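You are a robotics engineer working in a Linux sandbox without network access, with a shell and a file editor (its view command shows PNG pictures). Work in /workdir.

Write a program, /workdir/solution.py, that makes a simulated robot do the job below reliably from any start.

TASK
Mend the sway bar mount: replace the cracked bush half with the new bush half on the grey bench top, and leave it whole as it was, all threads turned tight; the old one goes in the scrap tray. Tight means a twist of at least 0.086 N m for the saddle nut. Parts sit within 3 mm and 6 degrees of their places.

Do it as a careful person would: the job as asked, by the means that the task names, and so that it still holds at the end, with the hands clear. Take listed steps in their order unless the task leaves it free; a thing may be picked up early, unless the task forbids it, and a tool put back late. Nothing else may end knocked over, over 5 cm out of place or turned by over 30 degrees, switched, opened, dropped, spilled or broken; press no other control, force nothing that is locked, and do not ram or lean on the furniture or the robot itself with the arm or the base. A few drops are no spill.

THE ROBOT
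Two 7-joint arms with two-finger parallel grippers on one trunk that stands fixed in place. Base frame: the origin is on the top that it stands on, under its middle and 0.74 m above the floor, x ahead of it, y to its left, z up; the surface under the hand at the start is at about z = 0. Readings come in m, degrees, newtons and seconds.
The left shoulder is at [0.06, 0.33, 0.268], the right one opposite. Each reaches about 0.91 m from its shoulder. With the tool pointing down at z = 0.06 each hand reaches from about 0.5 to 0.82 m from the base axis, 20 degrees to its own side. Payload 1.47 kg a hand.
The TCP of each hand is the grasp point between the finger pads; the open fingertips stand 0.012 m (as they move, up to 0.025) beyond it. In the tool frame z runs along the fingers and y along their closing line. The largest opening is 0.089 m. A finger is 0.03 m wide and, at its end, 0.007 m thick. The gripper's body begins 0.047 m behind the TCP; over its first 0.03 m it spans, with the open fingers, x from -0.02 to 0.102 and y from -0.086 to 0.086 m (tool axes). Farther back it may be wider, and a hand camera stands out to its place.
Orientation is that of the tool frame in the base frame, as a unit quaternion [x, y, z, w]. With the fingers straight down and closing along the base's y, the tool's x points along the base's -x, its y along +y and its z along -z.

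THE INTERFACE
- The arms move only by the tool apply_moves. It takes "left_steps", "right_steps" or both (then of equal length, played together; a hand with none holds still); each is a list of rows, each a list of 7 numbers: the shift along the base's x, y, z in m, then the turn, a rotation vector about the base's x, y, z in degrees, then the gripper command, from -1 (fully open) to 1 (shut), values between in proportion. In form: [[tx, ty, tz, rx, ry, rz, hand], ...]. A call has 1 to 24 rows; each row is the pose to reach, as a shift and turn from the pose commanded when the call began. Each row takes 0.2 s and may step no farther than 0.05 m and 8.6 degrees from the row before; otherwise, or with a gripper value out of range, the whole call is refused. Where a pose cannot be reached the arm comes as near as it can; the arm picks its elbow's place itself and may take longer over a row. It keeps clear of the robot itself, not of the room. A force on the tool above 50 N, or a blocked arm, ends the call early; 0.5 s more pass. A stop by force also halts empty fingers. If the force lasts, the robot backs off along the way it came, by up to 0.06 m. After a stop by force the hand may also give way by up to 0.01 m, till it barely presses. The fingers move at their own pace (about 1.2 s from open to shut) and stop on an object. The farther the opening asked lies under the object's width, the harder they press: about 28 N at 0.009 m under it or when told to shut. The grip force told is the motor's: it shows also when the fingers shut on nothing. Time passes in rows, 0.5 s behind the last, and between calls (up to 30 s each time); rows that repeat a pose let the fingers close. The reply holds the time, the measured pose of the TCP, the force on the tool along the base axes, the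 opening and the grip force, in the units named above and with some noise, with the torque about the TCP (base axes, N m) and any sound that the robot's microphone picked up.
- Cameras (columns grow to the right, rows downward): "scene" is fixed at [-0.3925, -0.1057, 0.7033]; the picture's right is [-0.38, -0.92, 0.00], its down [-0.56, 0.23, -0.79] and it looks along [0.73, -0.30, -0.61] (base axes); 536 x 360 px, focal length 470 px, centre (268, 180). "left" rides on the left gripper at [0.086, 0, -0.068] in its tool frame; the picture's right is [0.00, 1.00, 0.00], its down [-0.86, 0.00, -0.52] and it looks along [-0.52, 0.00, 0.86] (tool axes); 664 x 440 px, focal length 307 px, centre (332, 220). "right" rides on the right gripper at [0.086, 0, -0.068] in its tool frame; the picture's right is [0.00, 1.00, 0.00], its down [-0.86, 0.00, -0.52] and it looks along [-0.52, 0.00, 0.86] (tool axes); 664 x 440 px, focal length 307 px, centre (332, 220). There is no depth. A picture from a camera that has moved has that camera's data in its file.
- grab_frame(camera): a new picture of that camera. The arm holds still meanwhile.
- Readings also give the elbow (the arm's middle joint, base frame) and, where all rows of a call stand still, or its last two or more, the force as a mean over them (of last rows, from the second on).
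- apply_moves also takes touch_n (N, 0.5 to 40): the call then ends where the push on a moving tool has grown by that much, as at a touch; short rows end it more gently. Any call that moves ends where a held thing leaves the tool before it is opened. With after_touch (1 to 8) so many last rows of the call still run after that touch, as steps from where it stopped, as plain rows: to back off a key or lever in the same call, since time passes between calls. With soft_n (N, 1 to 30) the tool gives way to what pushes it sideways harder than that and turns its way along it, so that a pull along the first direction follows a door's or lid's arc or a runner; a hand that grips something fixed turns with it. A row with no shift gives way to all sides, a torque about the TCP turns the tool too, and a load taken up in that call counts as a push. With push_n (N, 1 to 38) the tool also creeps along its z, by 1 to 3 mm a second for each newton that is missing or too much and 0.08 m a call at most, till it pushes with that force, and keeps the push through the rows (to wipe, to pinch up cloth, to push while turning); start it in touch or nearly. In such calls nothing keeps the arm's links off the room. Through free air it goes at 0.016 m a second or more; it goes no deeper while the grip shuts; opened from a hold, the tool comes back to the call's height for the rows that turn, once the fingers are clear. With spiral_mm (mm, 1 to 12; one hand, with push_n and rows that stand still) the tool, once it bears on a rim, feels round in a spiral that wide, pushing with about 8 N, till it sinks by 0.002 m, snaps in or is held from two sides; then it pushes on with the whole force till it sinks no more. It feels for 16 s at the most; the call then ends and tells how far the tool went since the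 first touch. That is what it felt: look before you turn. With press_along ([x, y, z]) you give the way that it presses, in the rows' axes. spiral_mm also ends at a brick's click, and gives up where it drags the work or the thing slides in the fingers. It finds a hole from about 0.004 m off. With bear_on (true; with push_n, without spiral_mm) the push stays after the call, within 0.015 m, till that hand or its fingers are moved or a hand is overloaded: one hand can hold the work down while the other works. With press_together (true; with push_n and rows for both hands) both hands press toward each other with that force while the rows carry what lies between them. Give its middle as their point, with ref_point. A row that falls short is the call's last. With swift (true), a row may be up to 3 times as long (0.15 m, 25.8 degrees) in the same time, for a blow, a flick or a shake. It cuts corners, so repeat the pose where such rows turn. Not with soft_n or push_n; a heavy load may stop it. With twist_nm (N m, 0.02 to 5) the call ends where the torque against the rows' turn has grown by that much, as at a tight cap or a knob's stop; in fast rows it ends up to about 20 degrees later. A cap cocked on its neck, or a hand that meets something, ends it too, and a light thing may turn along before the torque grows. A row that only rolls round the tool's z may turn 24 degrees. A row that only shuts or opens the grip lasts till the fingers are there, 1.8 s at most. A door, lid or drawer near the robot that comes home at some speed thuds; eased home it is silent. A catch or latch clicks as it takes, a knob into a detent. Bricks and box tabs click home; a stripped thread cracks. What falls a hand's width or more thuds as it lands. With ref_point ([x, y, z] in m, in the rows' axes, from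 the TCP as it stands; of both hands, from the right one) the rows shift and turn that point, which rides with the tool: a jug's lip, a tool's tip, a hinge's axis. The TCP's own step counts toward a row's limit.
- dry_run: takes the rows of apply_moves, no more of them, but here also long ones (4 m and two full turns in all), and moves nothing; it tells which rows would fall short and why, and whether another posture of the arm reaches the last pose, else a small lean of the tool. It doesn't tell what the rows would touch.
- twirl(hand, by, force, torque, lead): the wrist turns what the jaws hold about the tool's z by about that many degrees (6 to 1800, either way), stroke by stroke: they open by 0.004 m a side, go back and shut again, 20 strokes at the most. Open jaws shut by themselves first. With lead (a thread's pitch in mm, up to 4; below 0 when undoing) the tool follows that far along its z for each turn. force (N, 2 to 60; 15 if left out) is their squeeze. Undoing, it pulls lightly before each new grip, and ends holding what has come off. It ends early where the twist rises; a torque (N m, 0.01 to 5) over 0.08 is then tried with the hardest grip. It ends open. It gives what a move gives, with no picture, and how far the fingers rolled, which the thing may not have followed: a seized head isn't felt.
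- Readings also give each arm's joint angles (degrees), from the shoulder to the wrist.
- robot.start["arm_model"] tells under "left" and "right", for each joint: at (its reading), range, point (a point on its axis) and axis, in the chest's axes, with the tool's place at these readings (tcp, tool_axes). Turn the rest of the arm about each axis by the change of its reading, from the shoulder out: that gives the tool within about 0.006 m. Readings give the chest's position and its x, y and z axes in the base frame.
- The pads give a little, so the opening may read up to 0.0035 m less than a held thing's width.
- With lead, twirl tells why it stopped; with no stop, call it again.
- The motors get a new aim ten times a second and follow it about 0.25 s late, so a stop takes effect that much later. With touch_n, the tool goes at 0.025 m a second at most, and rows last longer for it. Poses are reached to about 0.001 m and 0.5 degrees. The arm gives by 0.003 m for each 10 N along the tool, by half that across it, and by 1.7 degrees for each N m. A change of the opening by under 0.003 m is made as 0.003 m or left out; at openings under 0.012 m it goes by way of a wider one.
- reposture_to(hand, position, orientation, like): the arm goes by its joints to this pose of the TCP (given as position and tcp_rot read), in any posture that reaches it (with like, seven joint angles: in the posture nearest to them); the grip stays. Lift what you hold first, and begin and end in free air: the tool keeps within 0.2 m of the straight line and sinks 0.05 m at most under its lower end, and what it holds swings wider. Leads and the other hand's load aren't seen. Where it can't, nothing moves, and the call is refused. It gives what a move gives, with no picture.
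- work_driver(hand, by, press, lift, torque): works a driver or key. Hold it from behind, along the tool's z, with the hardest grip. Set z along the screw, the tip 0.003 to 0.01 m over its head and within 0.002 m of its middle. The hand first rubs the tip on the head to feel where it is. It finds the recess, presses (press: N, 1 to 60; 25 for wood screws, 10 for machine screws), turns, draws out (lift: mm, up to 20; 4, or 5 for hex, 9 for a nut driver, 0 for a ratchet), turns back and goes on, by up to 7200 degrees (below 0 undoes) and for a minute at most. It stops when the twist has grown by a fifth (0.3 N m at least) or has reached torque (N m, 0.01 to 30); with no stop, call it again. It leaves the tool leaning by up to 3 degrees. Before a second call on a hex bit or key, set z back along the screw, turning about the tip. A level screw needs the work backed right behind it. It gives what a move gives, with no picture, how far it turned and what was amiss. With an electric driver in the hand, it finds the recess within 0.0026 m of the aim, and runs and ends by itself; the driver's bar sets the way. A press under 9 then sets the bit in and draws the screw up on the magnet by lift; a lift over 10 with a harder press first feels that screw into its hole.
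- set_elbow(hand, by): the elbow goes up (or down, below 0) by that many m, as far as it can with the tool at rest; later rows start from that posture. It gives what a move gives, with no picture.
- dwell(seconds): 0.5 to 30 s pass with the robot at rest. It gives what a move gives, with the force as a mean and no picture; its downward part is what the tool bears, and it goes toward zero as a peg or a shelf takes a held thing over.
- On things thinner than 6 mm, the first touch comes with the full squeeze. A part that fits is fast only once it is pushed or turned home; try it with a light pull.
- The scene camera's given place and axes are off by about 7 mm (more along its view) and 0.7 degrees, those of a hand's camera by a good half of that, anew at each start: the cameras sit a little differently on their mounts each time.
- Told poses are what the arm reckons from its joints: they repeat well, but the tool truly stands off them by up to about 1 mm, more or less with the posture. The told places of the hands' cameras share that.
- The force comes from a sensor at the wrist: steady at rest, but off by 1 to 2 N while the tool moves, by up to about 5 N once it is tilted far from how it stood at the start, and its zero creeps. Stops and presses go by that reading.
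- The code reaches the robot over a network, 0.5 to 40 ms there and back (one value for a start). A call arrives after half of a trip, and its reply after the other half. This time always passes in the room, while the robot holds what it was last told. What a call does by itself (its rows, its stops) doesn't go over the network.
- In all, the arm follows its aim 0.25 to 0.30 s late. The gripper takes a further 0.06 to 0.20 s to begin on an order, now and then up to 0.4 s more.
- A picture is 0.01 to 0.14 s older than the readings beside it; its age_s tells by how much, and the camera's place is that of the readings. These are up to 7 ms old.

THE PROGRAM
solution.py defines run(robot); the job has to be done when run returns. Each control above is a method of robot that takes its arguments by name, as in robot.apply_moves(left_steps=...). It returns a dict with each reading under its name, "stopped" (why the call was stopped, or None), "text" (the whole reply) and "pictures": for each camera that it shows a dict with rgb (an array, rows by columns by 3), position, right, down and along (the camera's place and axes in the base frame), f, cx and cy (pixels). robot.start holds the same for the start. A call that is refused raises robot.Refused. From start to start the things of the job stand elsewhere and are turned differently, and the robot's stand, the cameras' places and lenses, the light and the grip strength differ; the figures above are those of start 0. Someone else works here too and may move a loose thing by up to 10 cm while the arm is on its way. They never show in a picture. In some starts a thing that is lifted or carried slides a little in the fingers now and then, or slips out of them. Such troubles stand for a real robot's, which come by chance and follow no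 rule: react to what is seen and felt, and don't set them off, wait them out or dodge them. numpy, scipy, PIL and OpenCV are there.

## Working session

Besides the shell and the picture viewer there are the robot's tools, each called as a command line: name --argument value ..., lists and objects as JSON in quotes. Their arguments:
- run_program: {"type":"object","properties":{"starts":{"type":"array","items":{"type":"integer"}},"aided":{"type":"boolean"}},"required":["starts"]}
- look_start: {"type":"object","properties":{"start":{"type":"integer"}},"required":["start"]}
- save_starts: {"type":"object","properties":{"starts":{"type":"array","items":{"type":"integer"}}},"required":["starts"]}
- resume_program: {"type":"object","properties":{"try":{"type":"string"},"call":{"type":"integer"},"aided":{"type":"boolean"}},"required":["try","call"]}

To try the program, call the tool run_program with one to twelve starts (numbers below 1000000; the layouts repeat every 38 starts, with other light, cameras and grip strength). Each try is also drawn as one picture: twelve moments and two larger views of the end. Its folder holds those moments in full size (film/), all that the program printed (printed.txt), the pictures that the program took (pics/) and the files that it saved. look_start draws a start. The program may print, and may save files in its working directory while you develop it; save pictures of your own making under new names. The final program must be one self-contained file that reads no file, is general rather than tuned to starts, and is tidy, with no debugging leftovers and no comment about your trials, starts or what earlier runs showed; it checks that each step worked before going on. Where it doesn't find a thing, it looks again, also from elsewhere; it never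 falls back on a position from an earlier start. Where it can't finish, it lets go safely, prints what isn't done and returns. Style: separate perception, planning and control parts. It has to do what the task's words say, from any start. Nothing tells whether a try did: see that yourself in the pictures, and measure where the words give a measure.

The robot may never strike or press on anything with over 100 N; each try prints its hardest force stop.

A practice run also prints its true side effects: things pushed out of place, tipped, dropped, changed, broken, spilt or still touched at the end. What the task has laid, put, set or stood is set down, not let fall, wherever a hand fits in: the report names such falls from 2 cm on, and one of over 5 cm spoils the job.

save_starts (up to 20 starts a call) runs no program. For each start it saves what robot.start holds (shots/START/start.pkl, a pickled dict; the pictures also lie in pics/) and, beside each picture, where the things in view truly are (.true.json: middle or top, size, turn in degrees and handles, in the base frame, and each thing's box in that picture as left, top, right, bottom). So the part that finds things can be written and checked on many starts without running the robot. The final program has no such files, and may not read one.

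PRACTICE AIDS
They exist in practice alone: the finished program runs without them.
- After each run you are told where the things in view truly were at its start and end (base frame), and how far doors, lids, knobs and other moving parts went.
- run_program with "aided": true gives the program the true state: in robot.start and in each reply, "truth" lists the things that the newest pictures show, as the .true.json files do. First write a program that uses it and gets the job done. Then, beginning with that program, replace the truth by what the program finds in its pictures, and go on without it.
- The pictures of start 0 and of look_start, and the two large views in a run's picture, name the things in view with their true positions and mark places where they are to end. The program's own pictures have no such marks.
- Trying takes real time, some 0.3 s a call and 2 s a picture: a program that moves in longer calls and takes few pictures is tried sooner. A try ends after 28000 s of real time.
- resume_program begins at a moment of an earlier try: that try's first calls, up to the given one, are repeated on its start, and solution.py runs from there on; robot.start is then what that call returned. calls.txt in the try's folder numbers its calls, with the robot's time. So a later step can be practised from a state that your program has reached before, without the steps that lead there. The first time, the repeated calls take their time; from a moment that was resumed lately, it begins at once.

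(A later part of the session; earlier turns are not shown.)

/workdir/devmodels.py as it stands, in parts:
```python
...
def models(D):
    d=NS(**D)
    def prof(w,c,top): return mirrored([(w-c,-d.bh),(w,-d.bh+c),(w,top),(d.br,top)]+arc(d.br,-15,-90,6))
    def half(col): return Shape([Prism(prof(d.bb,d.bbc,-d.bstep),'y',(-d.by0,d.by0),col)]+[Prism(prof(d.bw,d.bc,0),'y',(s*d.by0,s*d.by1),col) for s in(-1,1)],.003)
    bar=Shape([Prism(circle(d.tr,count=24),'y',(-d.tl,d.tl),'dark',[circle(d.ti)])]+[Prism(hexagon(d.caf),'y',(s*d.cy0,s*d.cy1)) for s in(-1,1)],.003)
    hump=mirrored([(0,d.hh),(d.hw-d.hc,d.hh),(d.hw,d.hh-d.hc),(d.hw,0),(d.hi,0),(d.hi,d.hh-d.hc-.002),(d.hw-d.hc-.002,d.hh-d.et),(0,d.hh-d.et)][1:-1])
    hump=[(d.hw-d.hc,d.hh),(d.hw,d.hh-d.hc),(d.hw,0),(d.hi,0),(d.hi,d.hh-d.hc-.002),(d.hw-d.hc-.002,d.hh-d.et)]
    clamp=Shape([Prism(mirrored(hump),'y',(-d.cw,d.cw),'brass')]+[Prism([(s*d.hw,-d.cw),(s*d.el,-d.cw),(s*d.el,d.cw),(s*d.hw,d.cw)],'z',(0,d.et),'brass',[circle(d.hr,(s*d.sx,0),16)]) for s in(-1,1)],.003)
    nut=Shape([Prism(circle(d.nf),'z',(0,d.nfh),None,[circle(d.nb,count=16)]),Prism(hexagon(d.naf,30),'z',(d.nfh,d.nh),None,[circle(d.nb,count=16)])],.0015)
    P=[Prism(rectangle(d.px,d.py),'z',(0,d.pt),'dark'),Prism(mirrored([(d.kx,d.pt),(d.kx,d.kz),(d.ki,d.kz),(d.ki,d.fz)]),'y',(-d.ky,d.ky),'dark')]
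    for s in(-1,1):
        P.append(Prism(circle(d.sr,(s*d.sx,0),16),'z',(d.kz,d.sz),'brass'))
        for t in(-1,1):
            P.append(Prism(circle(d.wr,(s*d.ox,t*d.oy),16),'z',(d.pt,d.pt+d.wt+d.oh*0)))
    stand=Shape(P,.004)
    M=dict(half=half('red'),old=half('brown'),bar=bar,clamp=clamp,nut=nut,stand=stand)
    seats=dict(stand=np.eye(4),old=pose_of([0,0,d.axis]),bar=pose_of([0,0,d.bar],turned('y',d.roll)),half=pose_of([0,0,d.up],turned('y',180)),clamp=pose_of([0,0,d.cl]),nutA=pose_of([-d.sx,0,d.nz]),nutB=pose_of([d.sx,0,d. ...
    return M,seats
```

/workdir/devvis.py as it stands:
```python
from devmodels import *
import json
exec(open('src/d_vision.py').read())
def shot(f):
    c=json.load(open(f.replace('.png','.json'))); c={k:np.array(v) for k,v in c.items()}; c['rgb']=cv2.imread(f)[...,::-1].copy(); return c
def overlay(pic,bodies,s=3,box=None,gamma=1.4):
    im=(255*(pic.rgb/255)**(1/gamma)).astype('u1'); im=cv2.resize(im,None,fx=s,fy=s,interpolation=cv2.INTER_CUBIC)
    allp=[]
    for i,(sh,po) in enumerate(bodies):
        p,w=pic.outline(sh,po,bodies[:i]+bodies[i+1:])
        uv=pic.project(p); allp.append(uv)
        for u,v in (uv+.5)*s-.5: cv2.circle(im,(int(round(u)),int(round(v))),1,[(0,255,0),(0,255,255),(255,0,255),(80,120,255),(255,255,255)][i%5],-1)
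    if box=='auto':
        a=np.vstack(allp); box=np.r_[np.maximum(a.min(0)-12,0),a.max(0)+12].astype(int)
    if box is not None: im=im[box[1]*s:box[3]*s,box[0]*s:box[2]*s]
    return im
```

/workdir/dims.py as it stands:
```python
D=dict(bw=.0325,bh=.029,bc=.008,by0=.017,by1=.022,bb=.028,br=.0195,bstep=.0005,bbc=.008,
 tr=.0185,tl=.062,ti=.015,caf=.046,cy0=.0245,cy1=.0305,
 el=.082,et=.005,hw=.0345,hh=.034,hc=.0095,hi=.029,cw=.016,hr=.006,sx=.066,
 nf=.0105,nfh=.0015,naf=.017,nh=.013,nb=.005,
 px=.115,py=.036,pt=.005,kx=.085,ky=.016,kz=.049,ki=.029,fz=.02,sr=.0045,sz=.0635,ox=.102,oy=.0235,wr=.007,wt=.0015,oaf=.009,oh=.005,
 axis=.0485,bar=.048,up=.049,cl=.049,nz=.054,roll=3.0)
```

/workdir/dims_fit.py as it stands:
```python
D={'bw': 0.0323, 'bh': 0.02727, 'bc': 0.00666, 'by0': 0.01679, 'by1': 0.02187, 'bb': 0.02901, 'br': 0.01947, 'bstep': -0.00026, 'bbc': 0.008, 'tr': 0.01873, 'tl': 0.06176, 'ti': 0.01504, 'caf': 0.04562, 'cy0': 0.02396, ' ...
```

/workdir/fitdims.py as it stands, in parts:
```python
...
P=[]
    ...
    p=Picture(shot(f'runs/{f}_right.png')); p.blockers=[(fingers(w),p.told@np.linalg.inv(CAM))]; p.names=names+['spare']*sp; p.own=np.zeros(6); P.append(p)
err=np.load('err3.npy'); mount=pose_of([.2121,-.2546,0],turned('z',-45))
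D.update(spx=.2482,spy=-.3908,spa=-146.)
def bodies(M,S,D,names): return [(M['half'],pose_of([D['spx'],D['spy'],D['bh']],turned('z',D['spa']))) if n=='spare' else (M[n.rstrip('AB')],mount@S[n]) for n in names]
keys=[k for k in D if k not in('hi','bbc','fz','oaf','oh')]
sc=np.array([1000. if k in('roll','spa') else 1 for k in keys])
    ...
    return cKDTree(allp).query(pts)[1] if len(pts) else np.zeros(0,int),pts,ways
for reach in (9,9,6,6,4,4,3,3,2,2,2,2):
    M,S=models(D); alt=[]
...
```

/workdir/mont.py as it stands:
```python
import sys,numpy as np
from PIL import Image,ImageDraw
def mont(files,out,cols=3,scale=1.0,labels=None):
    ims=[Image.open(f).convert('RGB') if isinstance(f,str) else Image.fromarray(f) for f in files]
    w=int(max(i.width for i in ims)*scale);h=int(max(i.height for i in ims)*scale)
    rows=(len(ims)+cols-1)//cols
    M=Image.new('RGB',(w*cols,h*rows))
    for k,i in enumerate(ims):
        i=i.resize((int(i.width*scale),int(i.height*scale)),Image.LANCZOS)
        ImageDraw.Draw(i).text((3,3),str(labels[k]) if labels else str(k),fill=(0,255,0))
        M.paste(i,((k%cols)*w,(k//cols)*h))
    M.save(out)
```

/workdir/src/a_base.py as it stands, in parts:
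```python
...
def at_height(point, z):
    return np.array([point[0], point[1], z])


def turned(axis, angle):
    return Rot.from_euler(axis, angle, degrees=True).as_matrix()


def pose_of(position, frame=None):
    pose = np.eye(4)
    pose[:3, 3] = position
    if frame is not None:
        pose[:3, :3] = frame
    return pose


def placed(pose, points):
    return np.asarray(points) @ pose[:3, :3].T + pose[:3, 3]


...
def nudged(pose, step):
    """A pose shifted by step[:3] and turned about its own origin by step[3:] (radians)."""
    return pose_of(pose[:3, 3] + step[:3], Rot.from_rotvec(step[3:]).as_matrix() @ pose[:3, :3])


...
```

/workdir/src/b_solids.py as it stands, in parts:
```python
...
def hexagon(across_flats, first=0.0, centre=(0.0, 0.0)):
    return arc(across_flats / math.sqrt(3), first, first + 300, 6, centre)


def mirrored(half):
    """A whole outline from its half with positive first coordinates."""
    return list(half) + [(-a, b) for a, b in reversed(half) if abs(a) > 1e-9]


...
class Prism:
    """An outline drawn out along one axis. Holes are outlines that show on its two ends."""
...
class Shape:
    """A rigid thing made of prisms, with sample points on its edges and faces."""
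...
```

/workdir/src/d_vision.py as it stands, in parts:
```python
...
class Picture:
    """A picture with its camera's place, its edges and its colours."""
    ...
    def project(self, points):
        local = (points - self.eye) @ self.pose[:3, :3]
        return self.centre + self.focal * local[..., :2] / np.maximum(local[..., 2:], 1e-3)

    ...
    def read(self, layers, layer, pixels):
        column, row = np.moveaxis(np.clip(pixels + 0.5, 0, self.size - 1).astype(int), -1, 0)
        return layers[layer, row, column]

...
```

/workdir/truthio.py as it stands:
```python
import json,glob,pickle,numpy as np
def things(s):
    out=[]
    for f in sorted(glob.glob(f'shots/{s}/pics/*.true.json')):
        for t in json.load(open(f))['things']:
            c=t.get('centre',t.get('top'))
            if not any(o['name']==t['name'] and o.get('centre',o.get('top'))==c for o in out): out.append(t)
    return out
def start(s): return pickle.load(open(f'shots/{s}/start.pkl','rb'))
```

View /workdir/pics/m1.png

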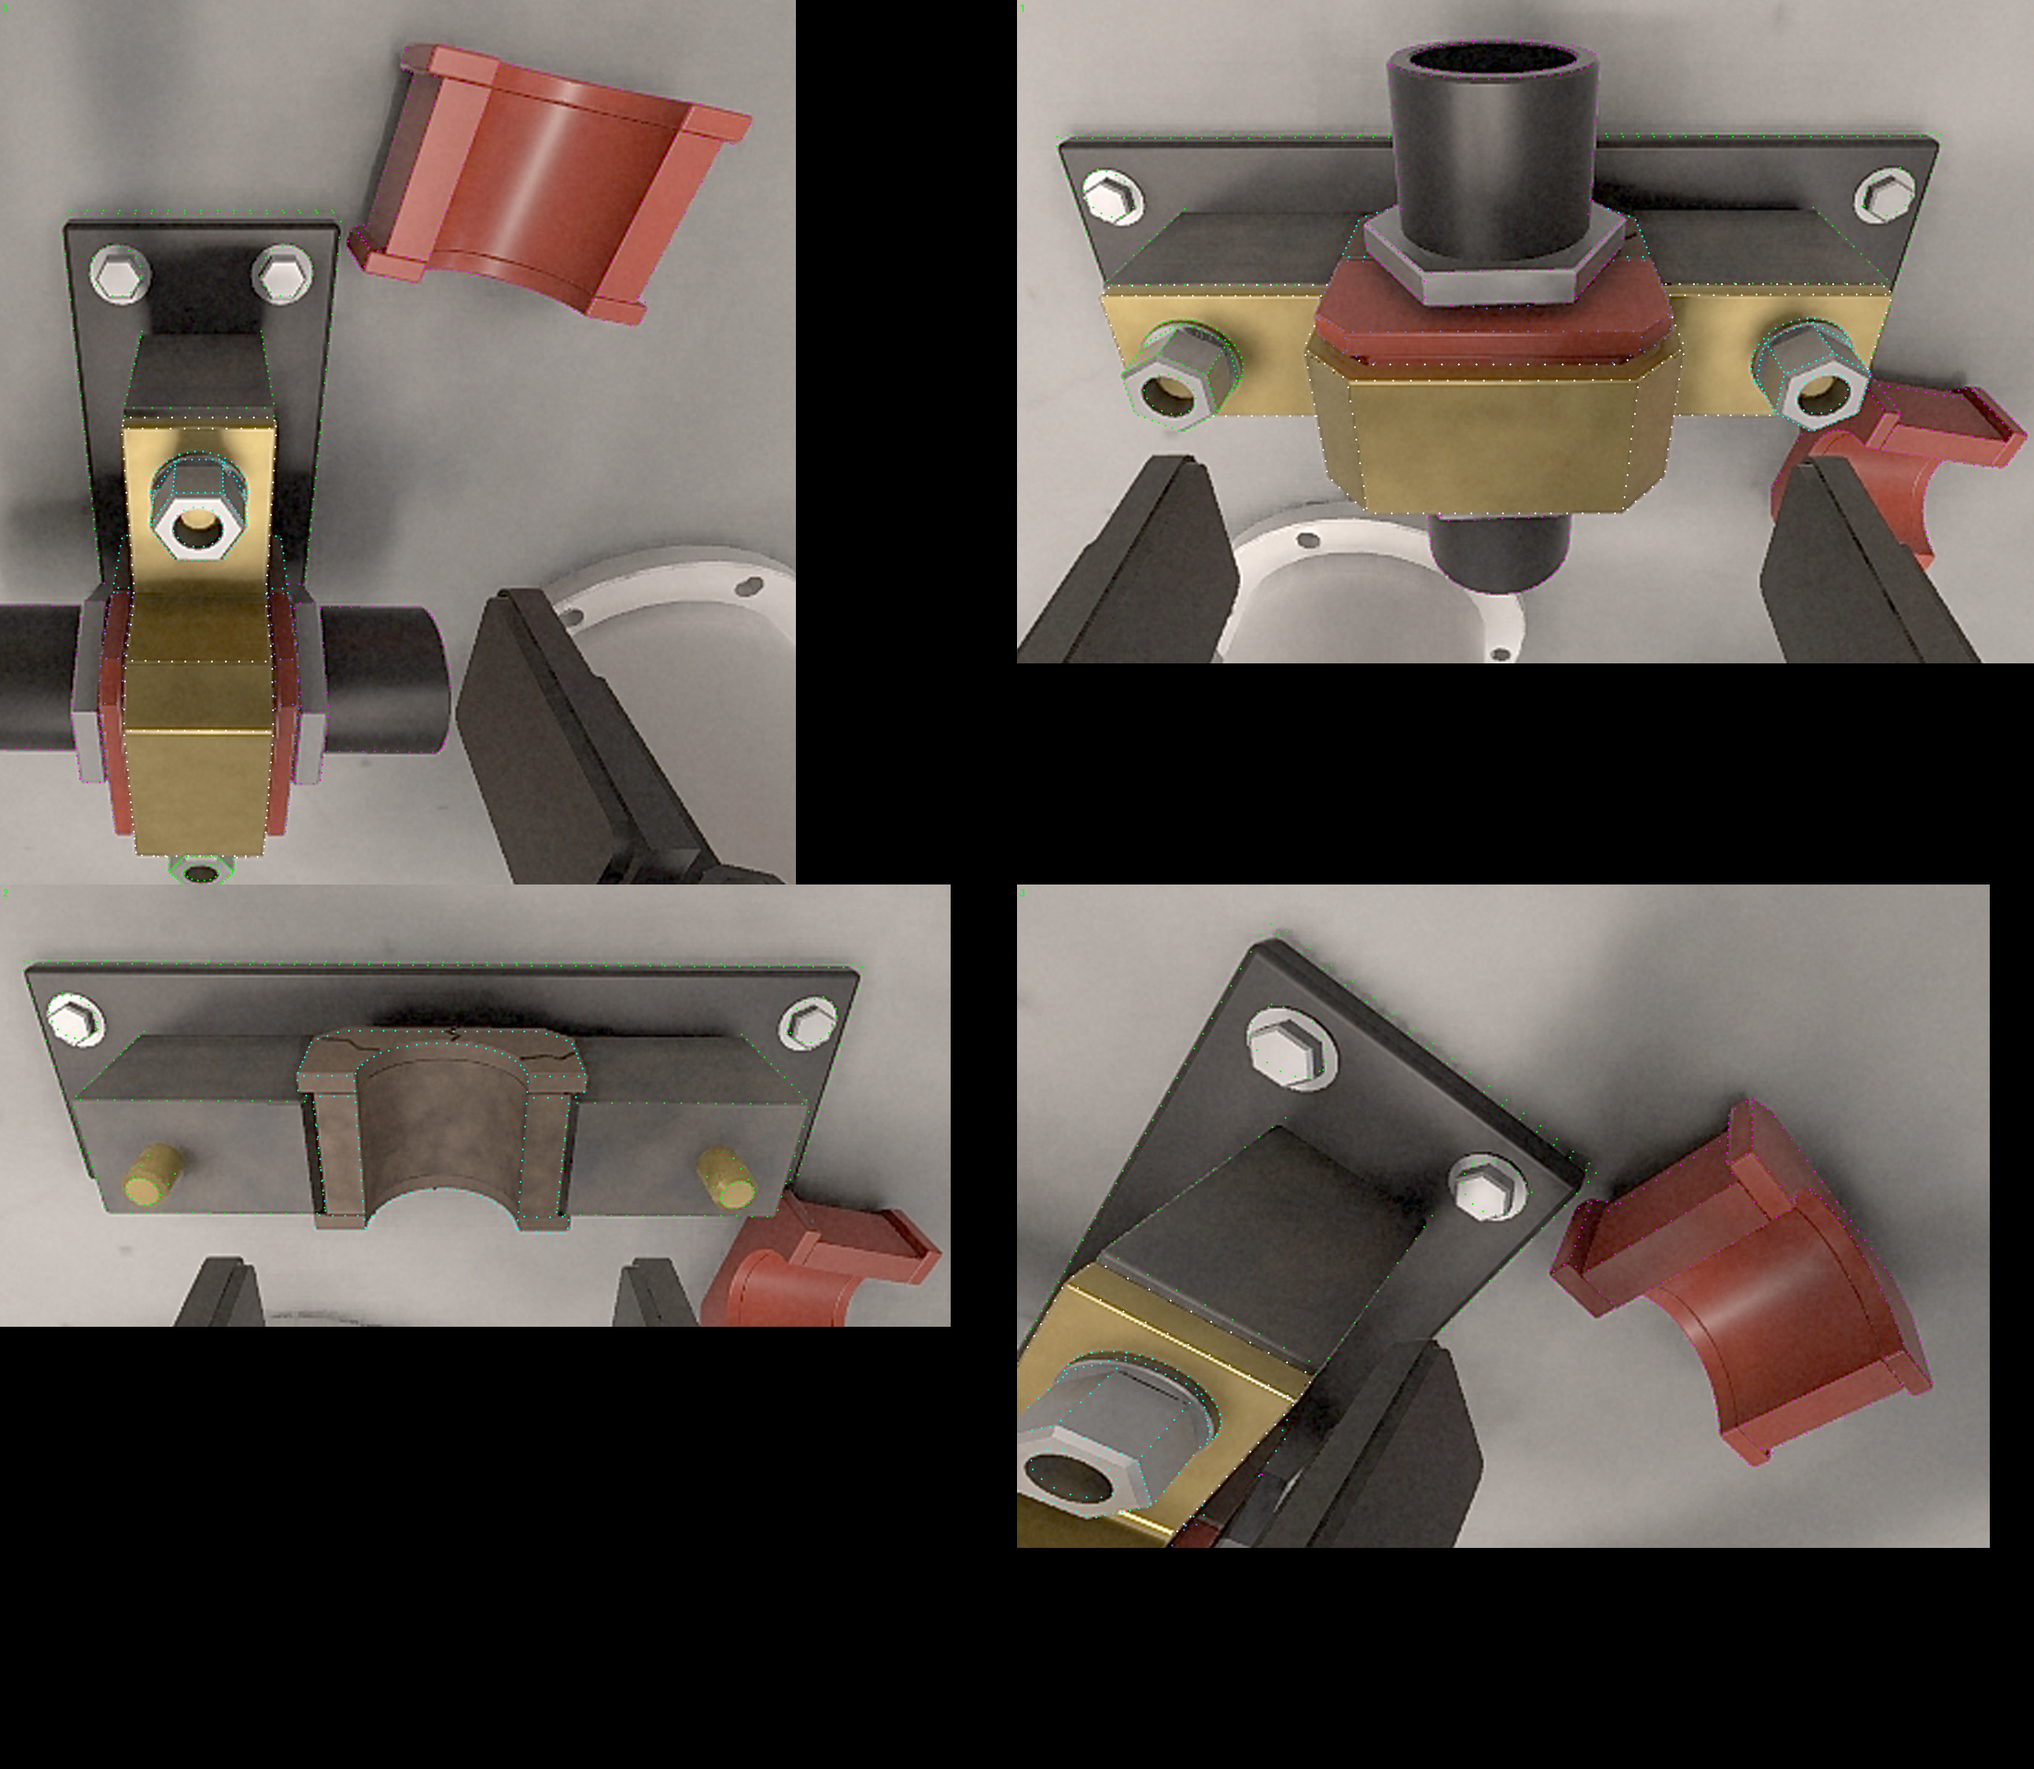

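```bash
cd /workdir && python3 - <<'E'
from dims_fit import D
for k in ('kz','sz','axis','bar','up','cl','nz'): D[k]=round(D[k]+.0013,5)
D.update(bh=.0287,cl=.049,px=.11,py=.033,pt=.005,wr=.0078,wt=.001,oh=.005,oaf=.0095,ox=.1005,oy=.021,nfh=.002,nz=.0538,nh=.013,bstep=.0003,sr=.0045,sz=.063)
for k in('spx','spy','spa'): D.pop(k)
open('dims.py','w').write('D='+repr(D))
s=open('devmodels.py').read()
s=s.replace("(d.pt,d.pt+d.wt+d.oh*0)))","(d.pt,d.pt+d.wt)))\n            P.append(Prism(hexagon(d.oaf,30,(s*d.ox,t*d.oy)),'z',(d.pt+d.wt,d.pt+d.wt+d.oh)))")
open('devmodels.py','w').write(s)
s=open('fitdims.py').read()
s=s.replace("('hi','bbc','fz','oaf','oh')","('hi','bbc','fz','cl','bh','wt','nfh','bstep','pt','sr')").replace("(9,9,6,6,4,4,3,3,2,2,2,2)","(5,5,4,4,4,3,3,3,2,2,2,2)").replace("err=np.load('err3.npy')","err=nudged(np.eye(4),np.r_[.0019,-.0015,.0027,np.radians([.32,-.15,.02])])")
open('fitdims.py','w').write(s)
E
python3 fitdims.py | tail -4
```

```text
2 [ 1.89 -1.6   2.7 ] [ 0.39 -0.13  0.04] [ 0.212  -0.2547  0.    ] -45.05 rms 0.3747657360328499 0.5683756126700434
{'bw': 0.03235, 'bh': 0.0287, 'bc': 0.00681, 'by0': 0.01691, 'by1': 0.02185, 'bb': 0.02908, 'br': 0.01961, 'bstep': 0.0003, 'bbc': 0.008, 'tr': 0.01877, 'tl': 0.06187, 'ti': 0.01512, 'caf': 0.04565, 'cy0': 0.0239, 'cy1': 0.03048, 'el': 0.08179, 'et': 0.00435, 'hw': 0.03459, 'hh': 0.03371, 'hc': 0.00998, 'hi': 0.029, 'cw': 0.01592, 'hr': 0.00613, 'sx': 0.06605, 'nf': 0.01049, 'nfh': 0.002, 'naf': 0.01711, 'nh': 0.01241, 'nb': 0.00519, 'px': 0.11127, 'py': 0.03381, 'pt': 0.005, 'kx': 0.08401, 'ky': 0.0158, 'kz': 0.04837, 'ki': 0.02909, 'fz': 0.02, 'sr': 0.0045, 'sz': 0.06278, 'ox': 0.10014, 'oy': 0.02032, 'wr': 0.00729, 'wt': 0.001, 'oaf': 0.01003, 'oh': 0.00643, 'axis': 0.0482, 'bar': 0.04785, 'up':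 0.04824, 'cl': 0.049, 'nz': 0.05343, 'roll': 2.81778, 'spx': 0.24756, 'spy': -0.39153, 'spa': -146.10912}
[9.85650781e-05 7.20316485e-05 1.10631232e-04 4.29021708e-04
 4.24226020e-04 2.60110335e-04]
```

View /workdir/pics/m1.png

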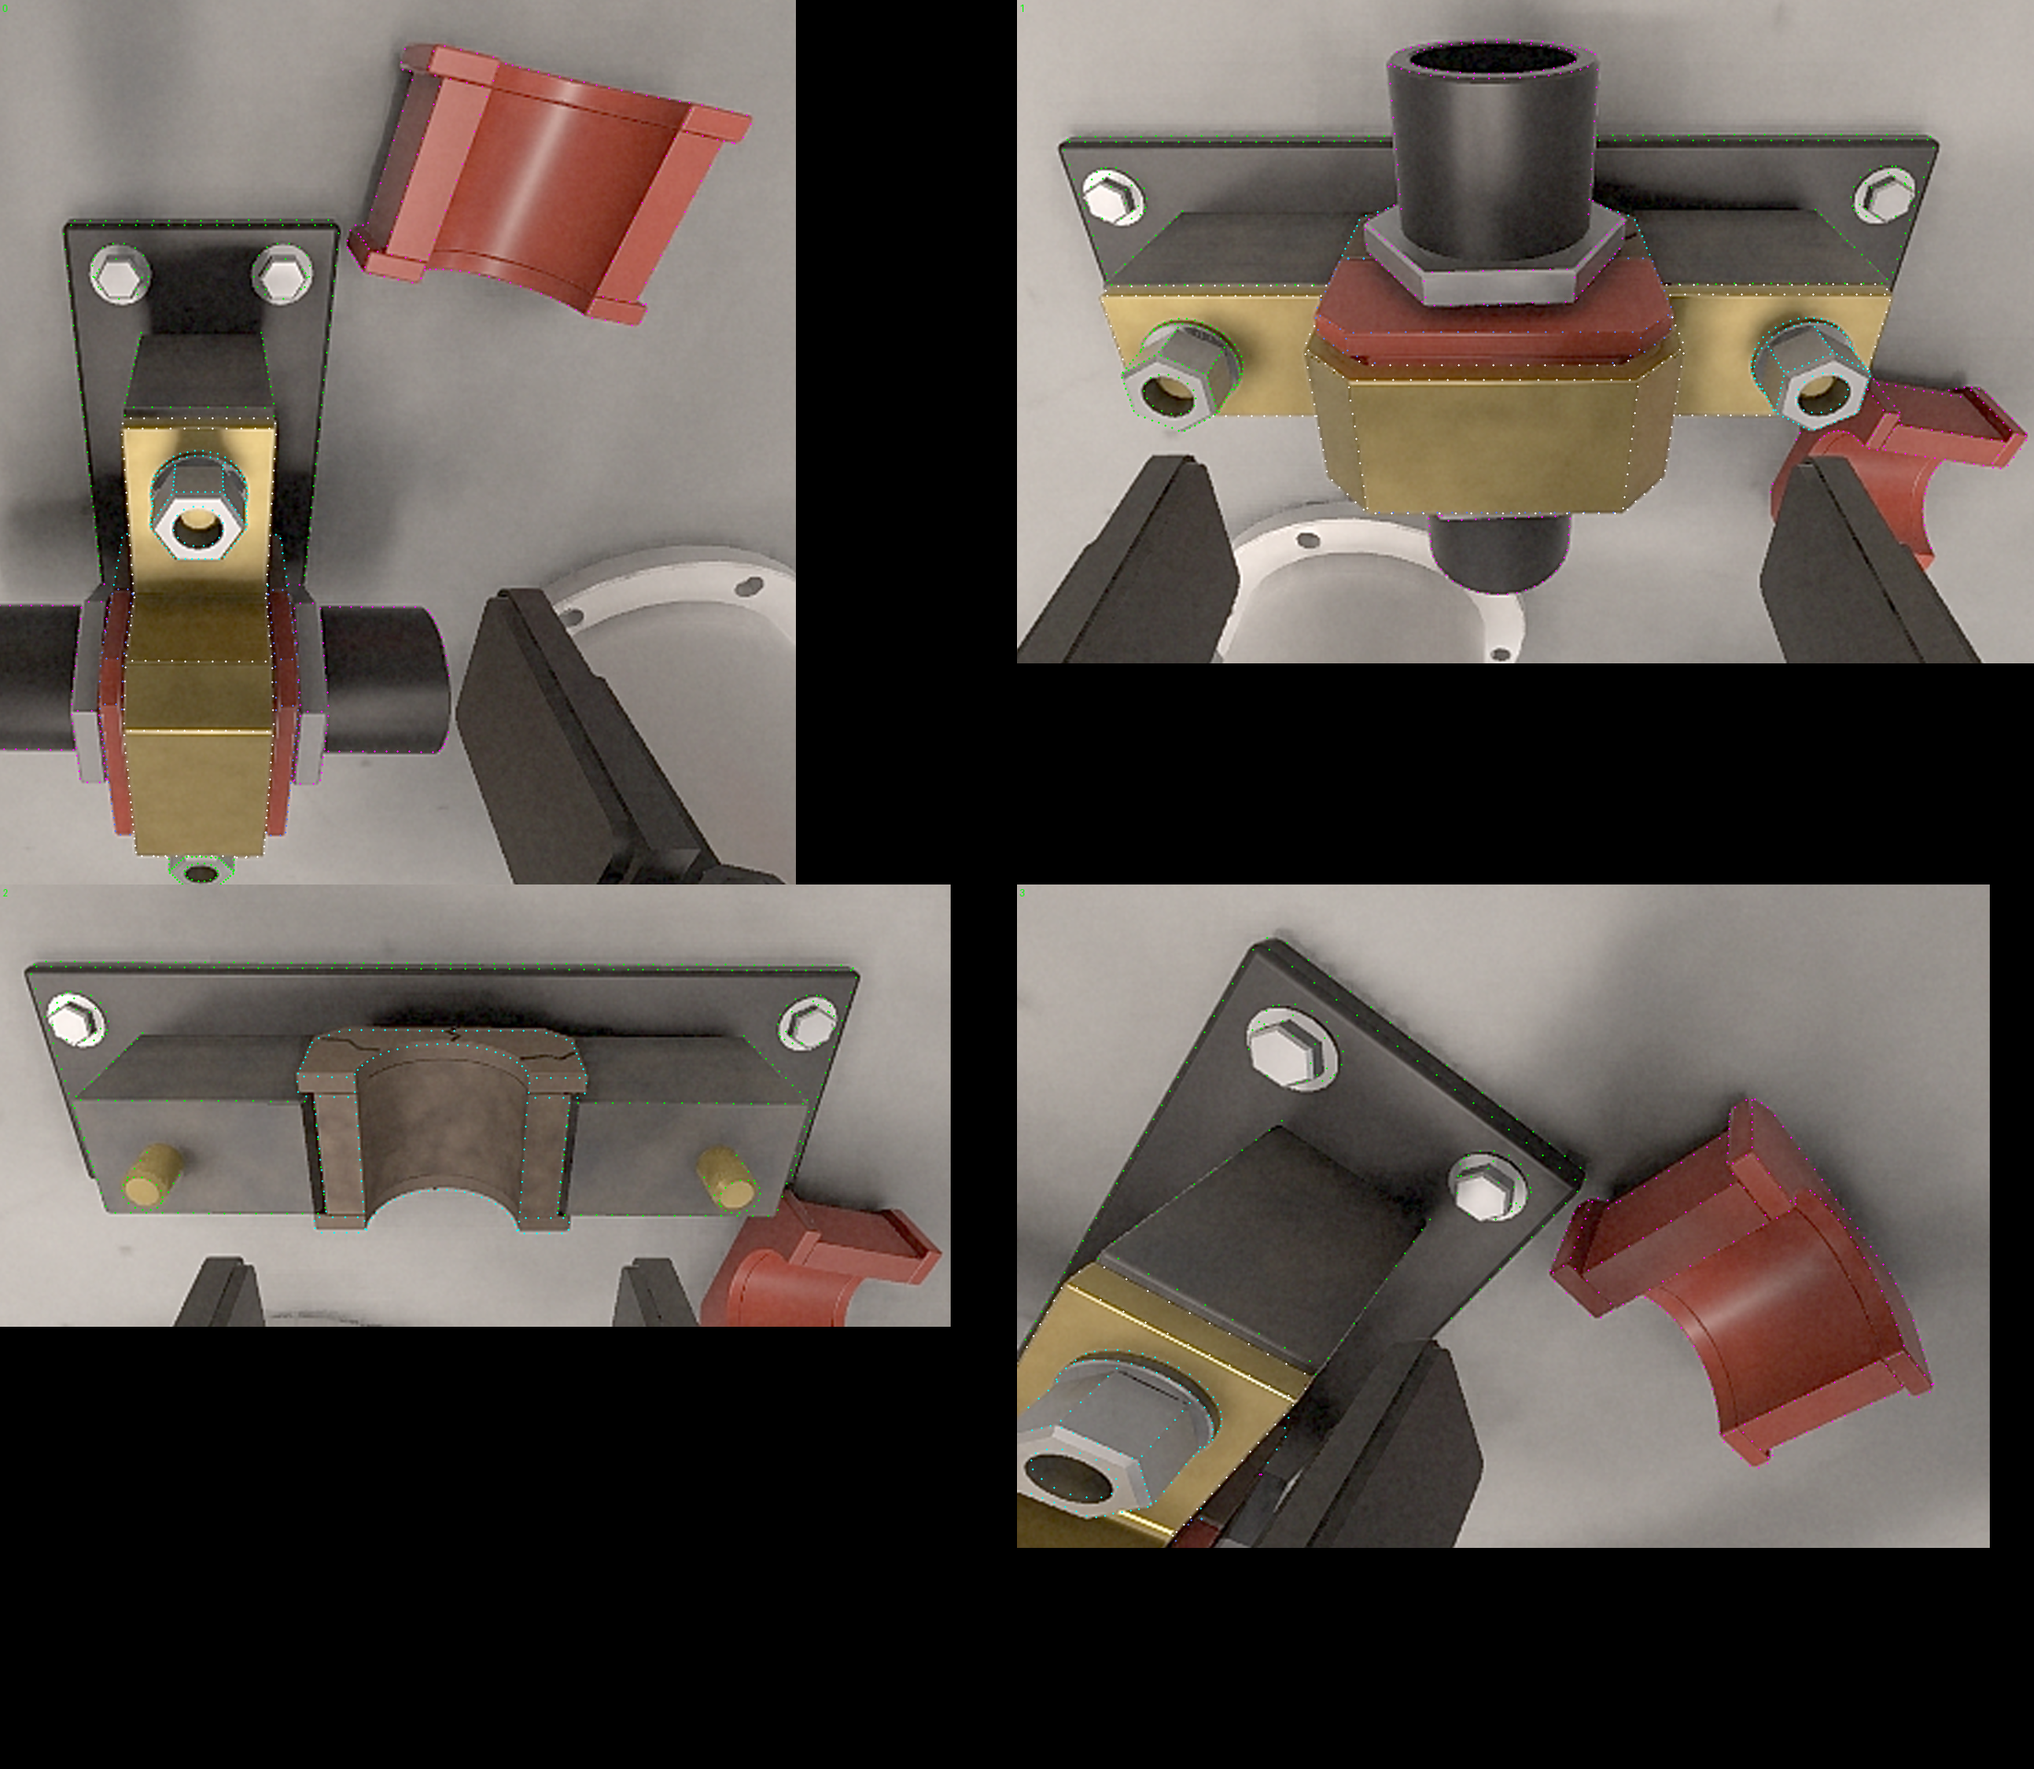

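```bash
cd /workdir && cat > t3.py <<'E'
from devvis import *
from truthio import *
from mont import mont
def rounded(hx,hy,r): return mirrored(arc(r,-90,0,4,(hx-r,-hy+r))+arc(r,0,90,4,(hx-r,hy-r)))
tray=Shape([Prism(rounded(.075,.06,.012),'z',(.027,.03),'yellow',[rounded(.072,.057,.01)])],.005)
leaf=Shape([Prism([(-.0965,0),(.0965,0),(.04,.265)],'x',(-.21,.21))],.008)
L=[]
for s,c in ((0,'left'),(3,'left'),(17,'left'),(9,'left'),(3,'scene'),(27,'right'),(3,'right'),(20,'left'),(12,'scene')):
    p=Picture(start(s)['pictures'][c]); B=[]
    for t in things(s):
        if t['name']=='leaflet': B.append((leaf,pose_of(at_height(t['centre'],0),turned('z',t['yaw']))))
        if t['name']=='scrap tray': B.append((tray,pose_of(at_height(t['centre'],0),turned('z',t['yaw']))))
    L.append(overlay(p,B,2,None,1.3))
mont(L,'pics/m1.png',3,.5)
E
python3 t3.py
```

```text
(no output)
```

View /workdir/pics/m1.png

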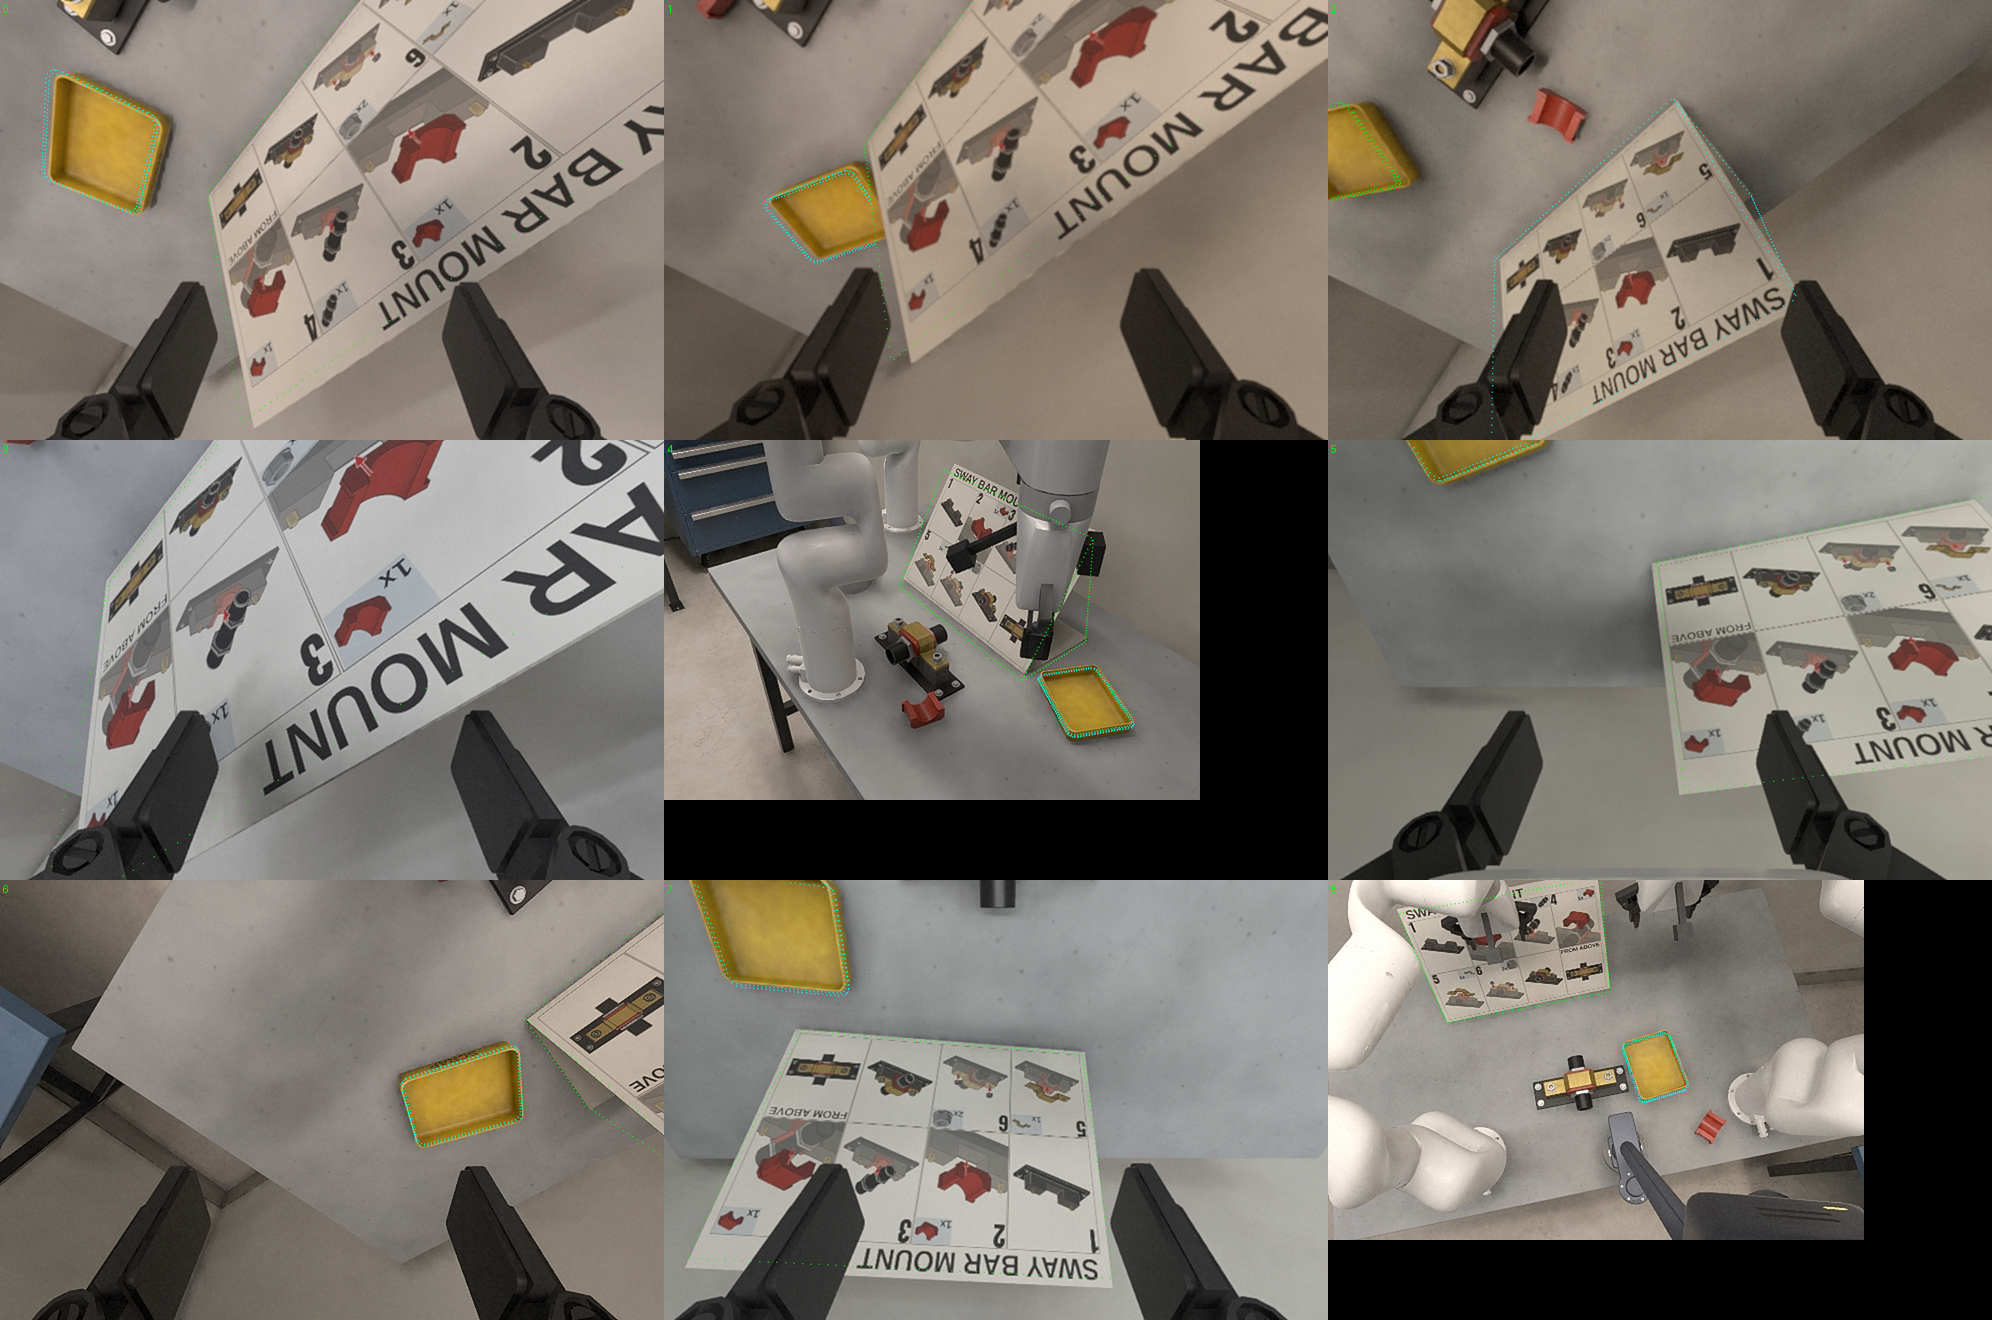

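```bash
cd /workdir
cat > t3.py <<'E'
from devvis import *
from truthio import *
from mont import mont
L=[]
for s,c in ((20,'left'),(35,'left'),(27,'left'),(12,'left')):
    p=Picture(start(s)['pictures'][c])
    t=[t for t in things(s) if t['name']=='leaflet'][0]; po=pose_of(at_height(t['centre'],0),turned('z',t['yaw']))
    V,U=np.meshgrid(np.arange(.33,-.02,-.0005),np.arange(-.23,.23,.0005),indexing='ij')
    P=np.stack([U,-.0965+V*.5,.002+V*.866],-1)
    im=cv2.remap(p.rgb,p.project(placed(po,P)).astype('f4'),None,cv2.INTER_LINEAR)
    for v in np.arange(0,.33,.05): cv2.line(im,(0,int((.33-v)/.0005)),(15,int((.33-v)/.0005)),(0,255,0))
    for u in np.arange(-.2,.21,.05): cv2.line(im,(int((u+.23)/.0005),685),(int((u+.23)/.0005),700),(0,255,0))
    L.append(im)
mont(L,'pics/m1.png',2,.7)
E
python3 t3.py; python3 -c "
from truthio import *
print(start(3)['arm_model']['right']['range'], start(3)['arm_model']['left']['range'])"; grep -h "stopped in" runs/012_start3/printed.txt | cut -c150-520 | sort | uniq | head -5
```

```text
[[-175.0, 175.0], [-116.0, 118.0], [-175.0, 175.0], [-3.0, 181.0], [-175.0, 175.0], [-95.0, 178.0], [-175.0, 175.0]] [[-175.0, 175.0], [-116.0, 118.0], [-175.0, 175.0], [-3.0, 181.0], [-175.0, 175.0], [-95.0, 178.0], [-175.0, 175.0]]
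 force on the tool changed by as much as was asked; the  
 force on the tool changed by as much as was asked; the  {'stops so far': '1, the hardest at 65 N'}
e force on the tool passed its limit at 65 N (the readin {'stops so far': '1, the hardest at 65 N'}
e on the tool changed by as much as was asked; the  
eld thing left the tool; the commanded pose is now the 
```

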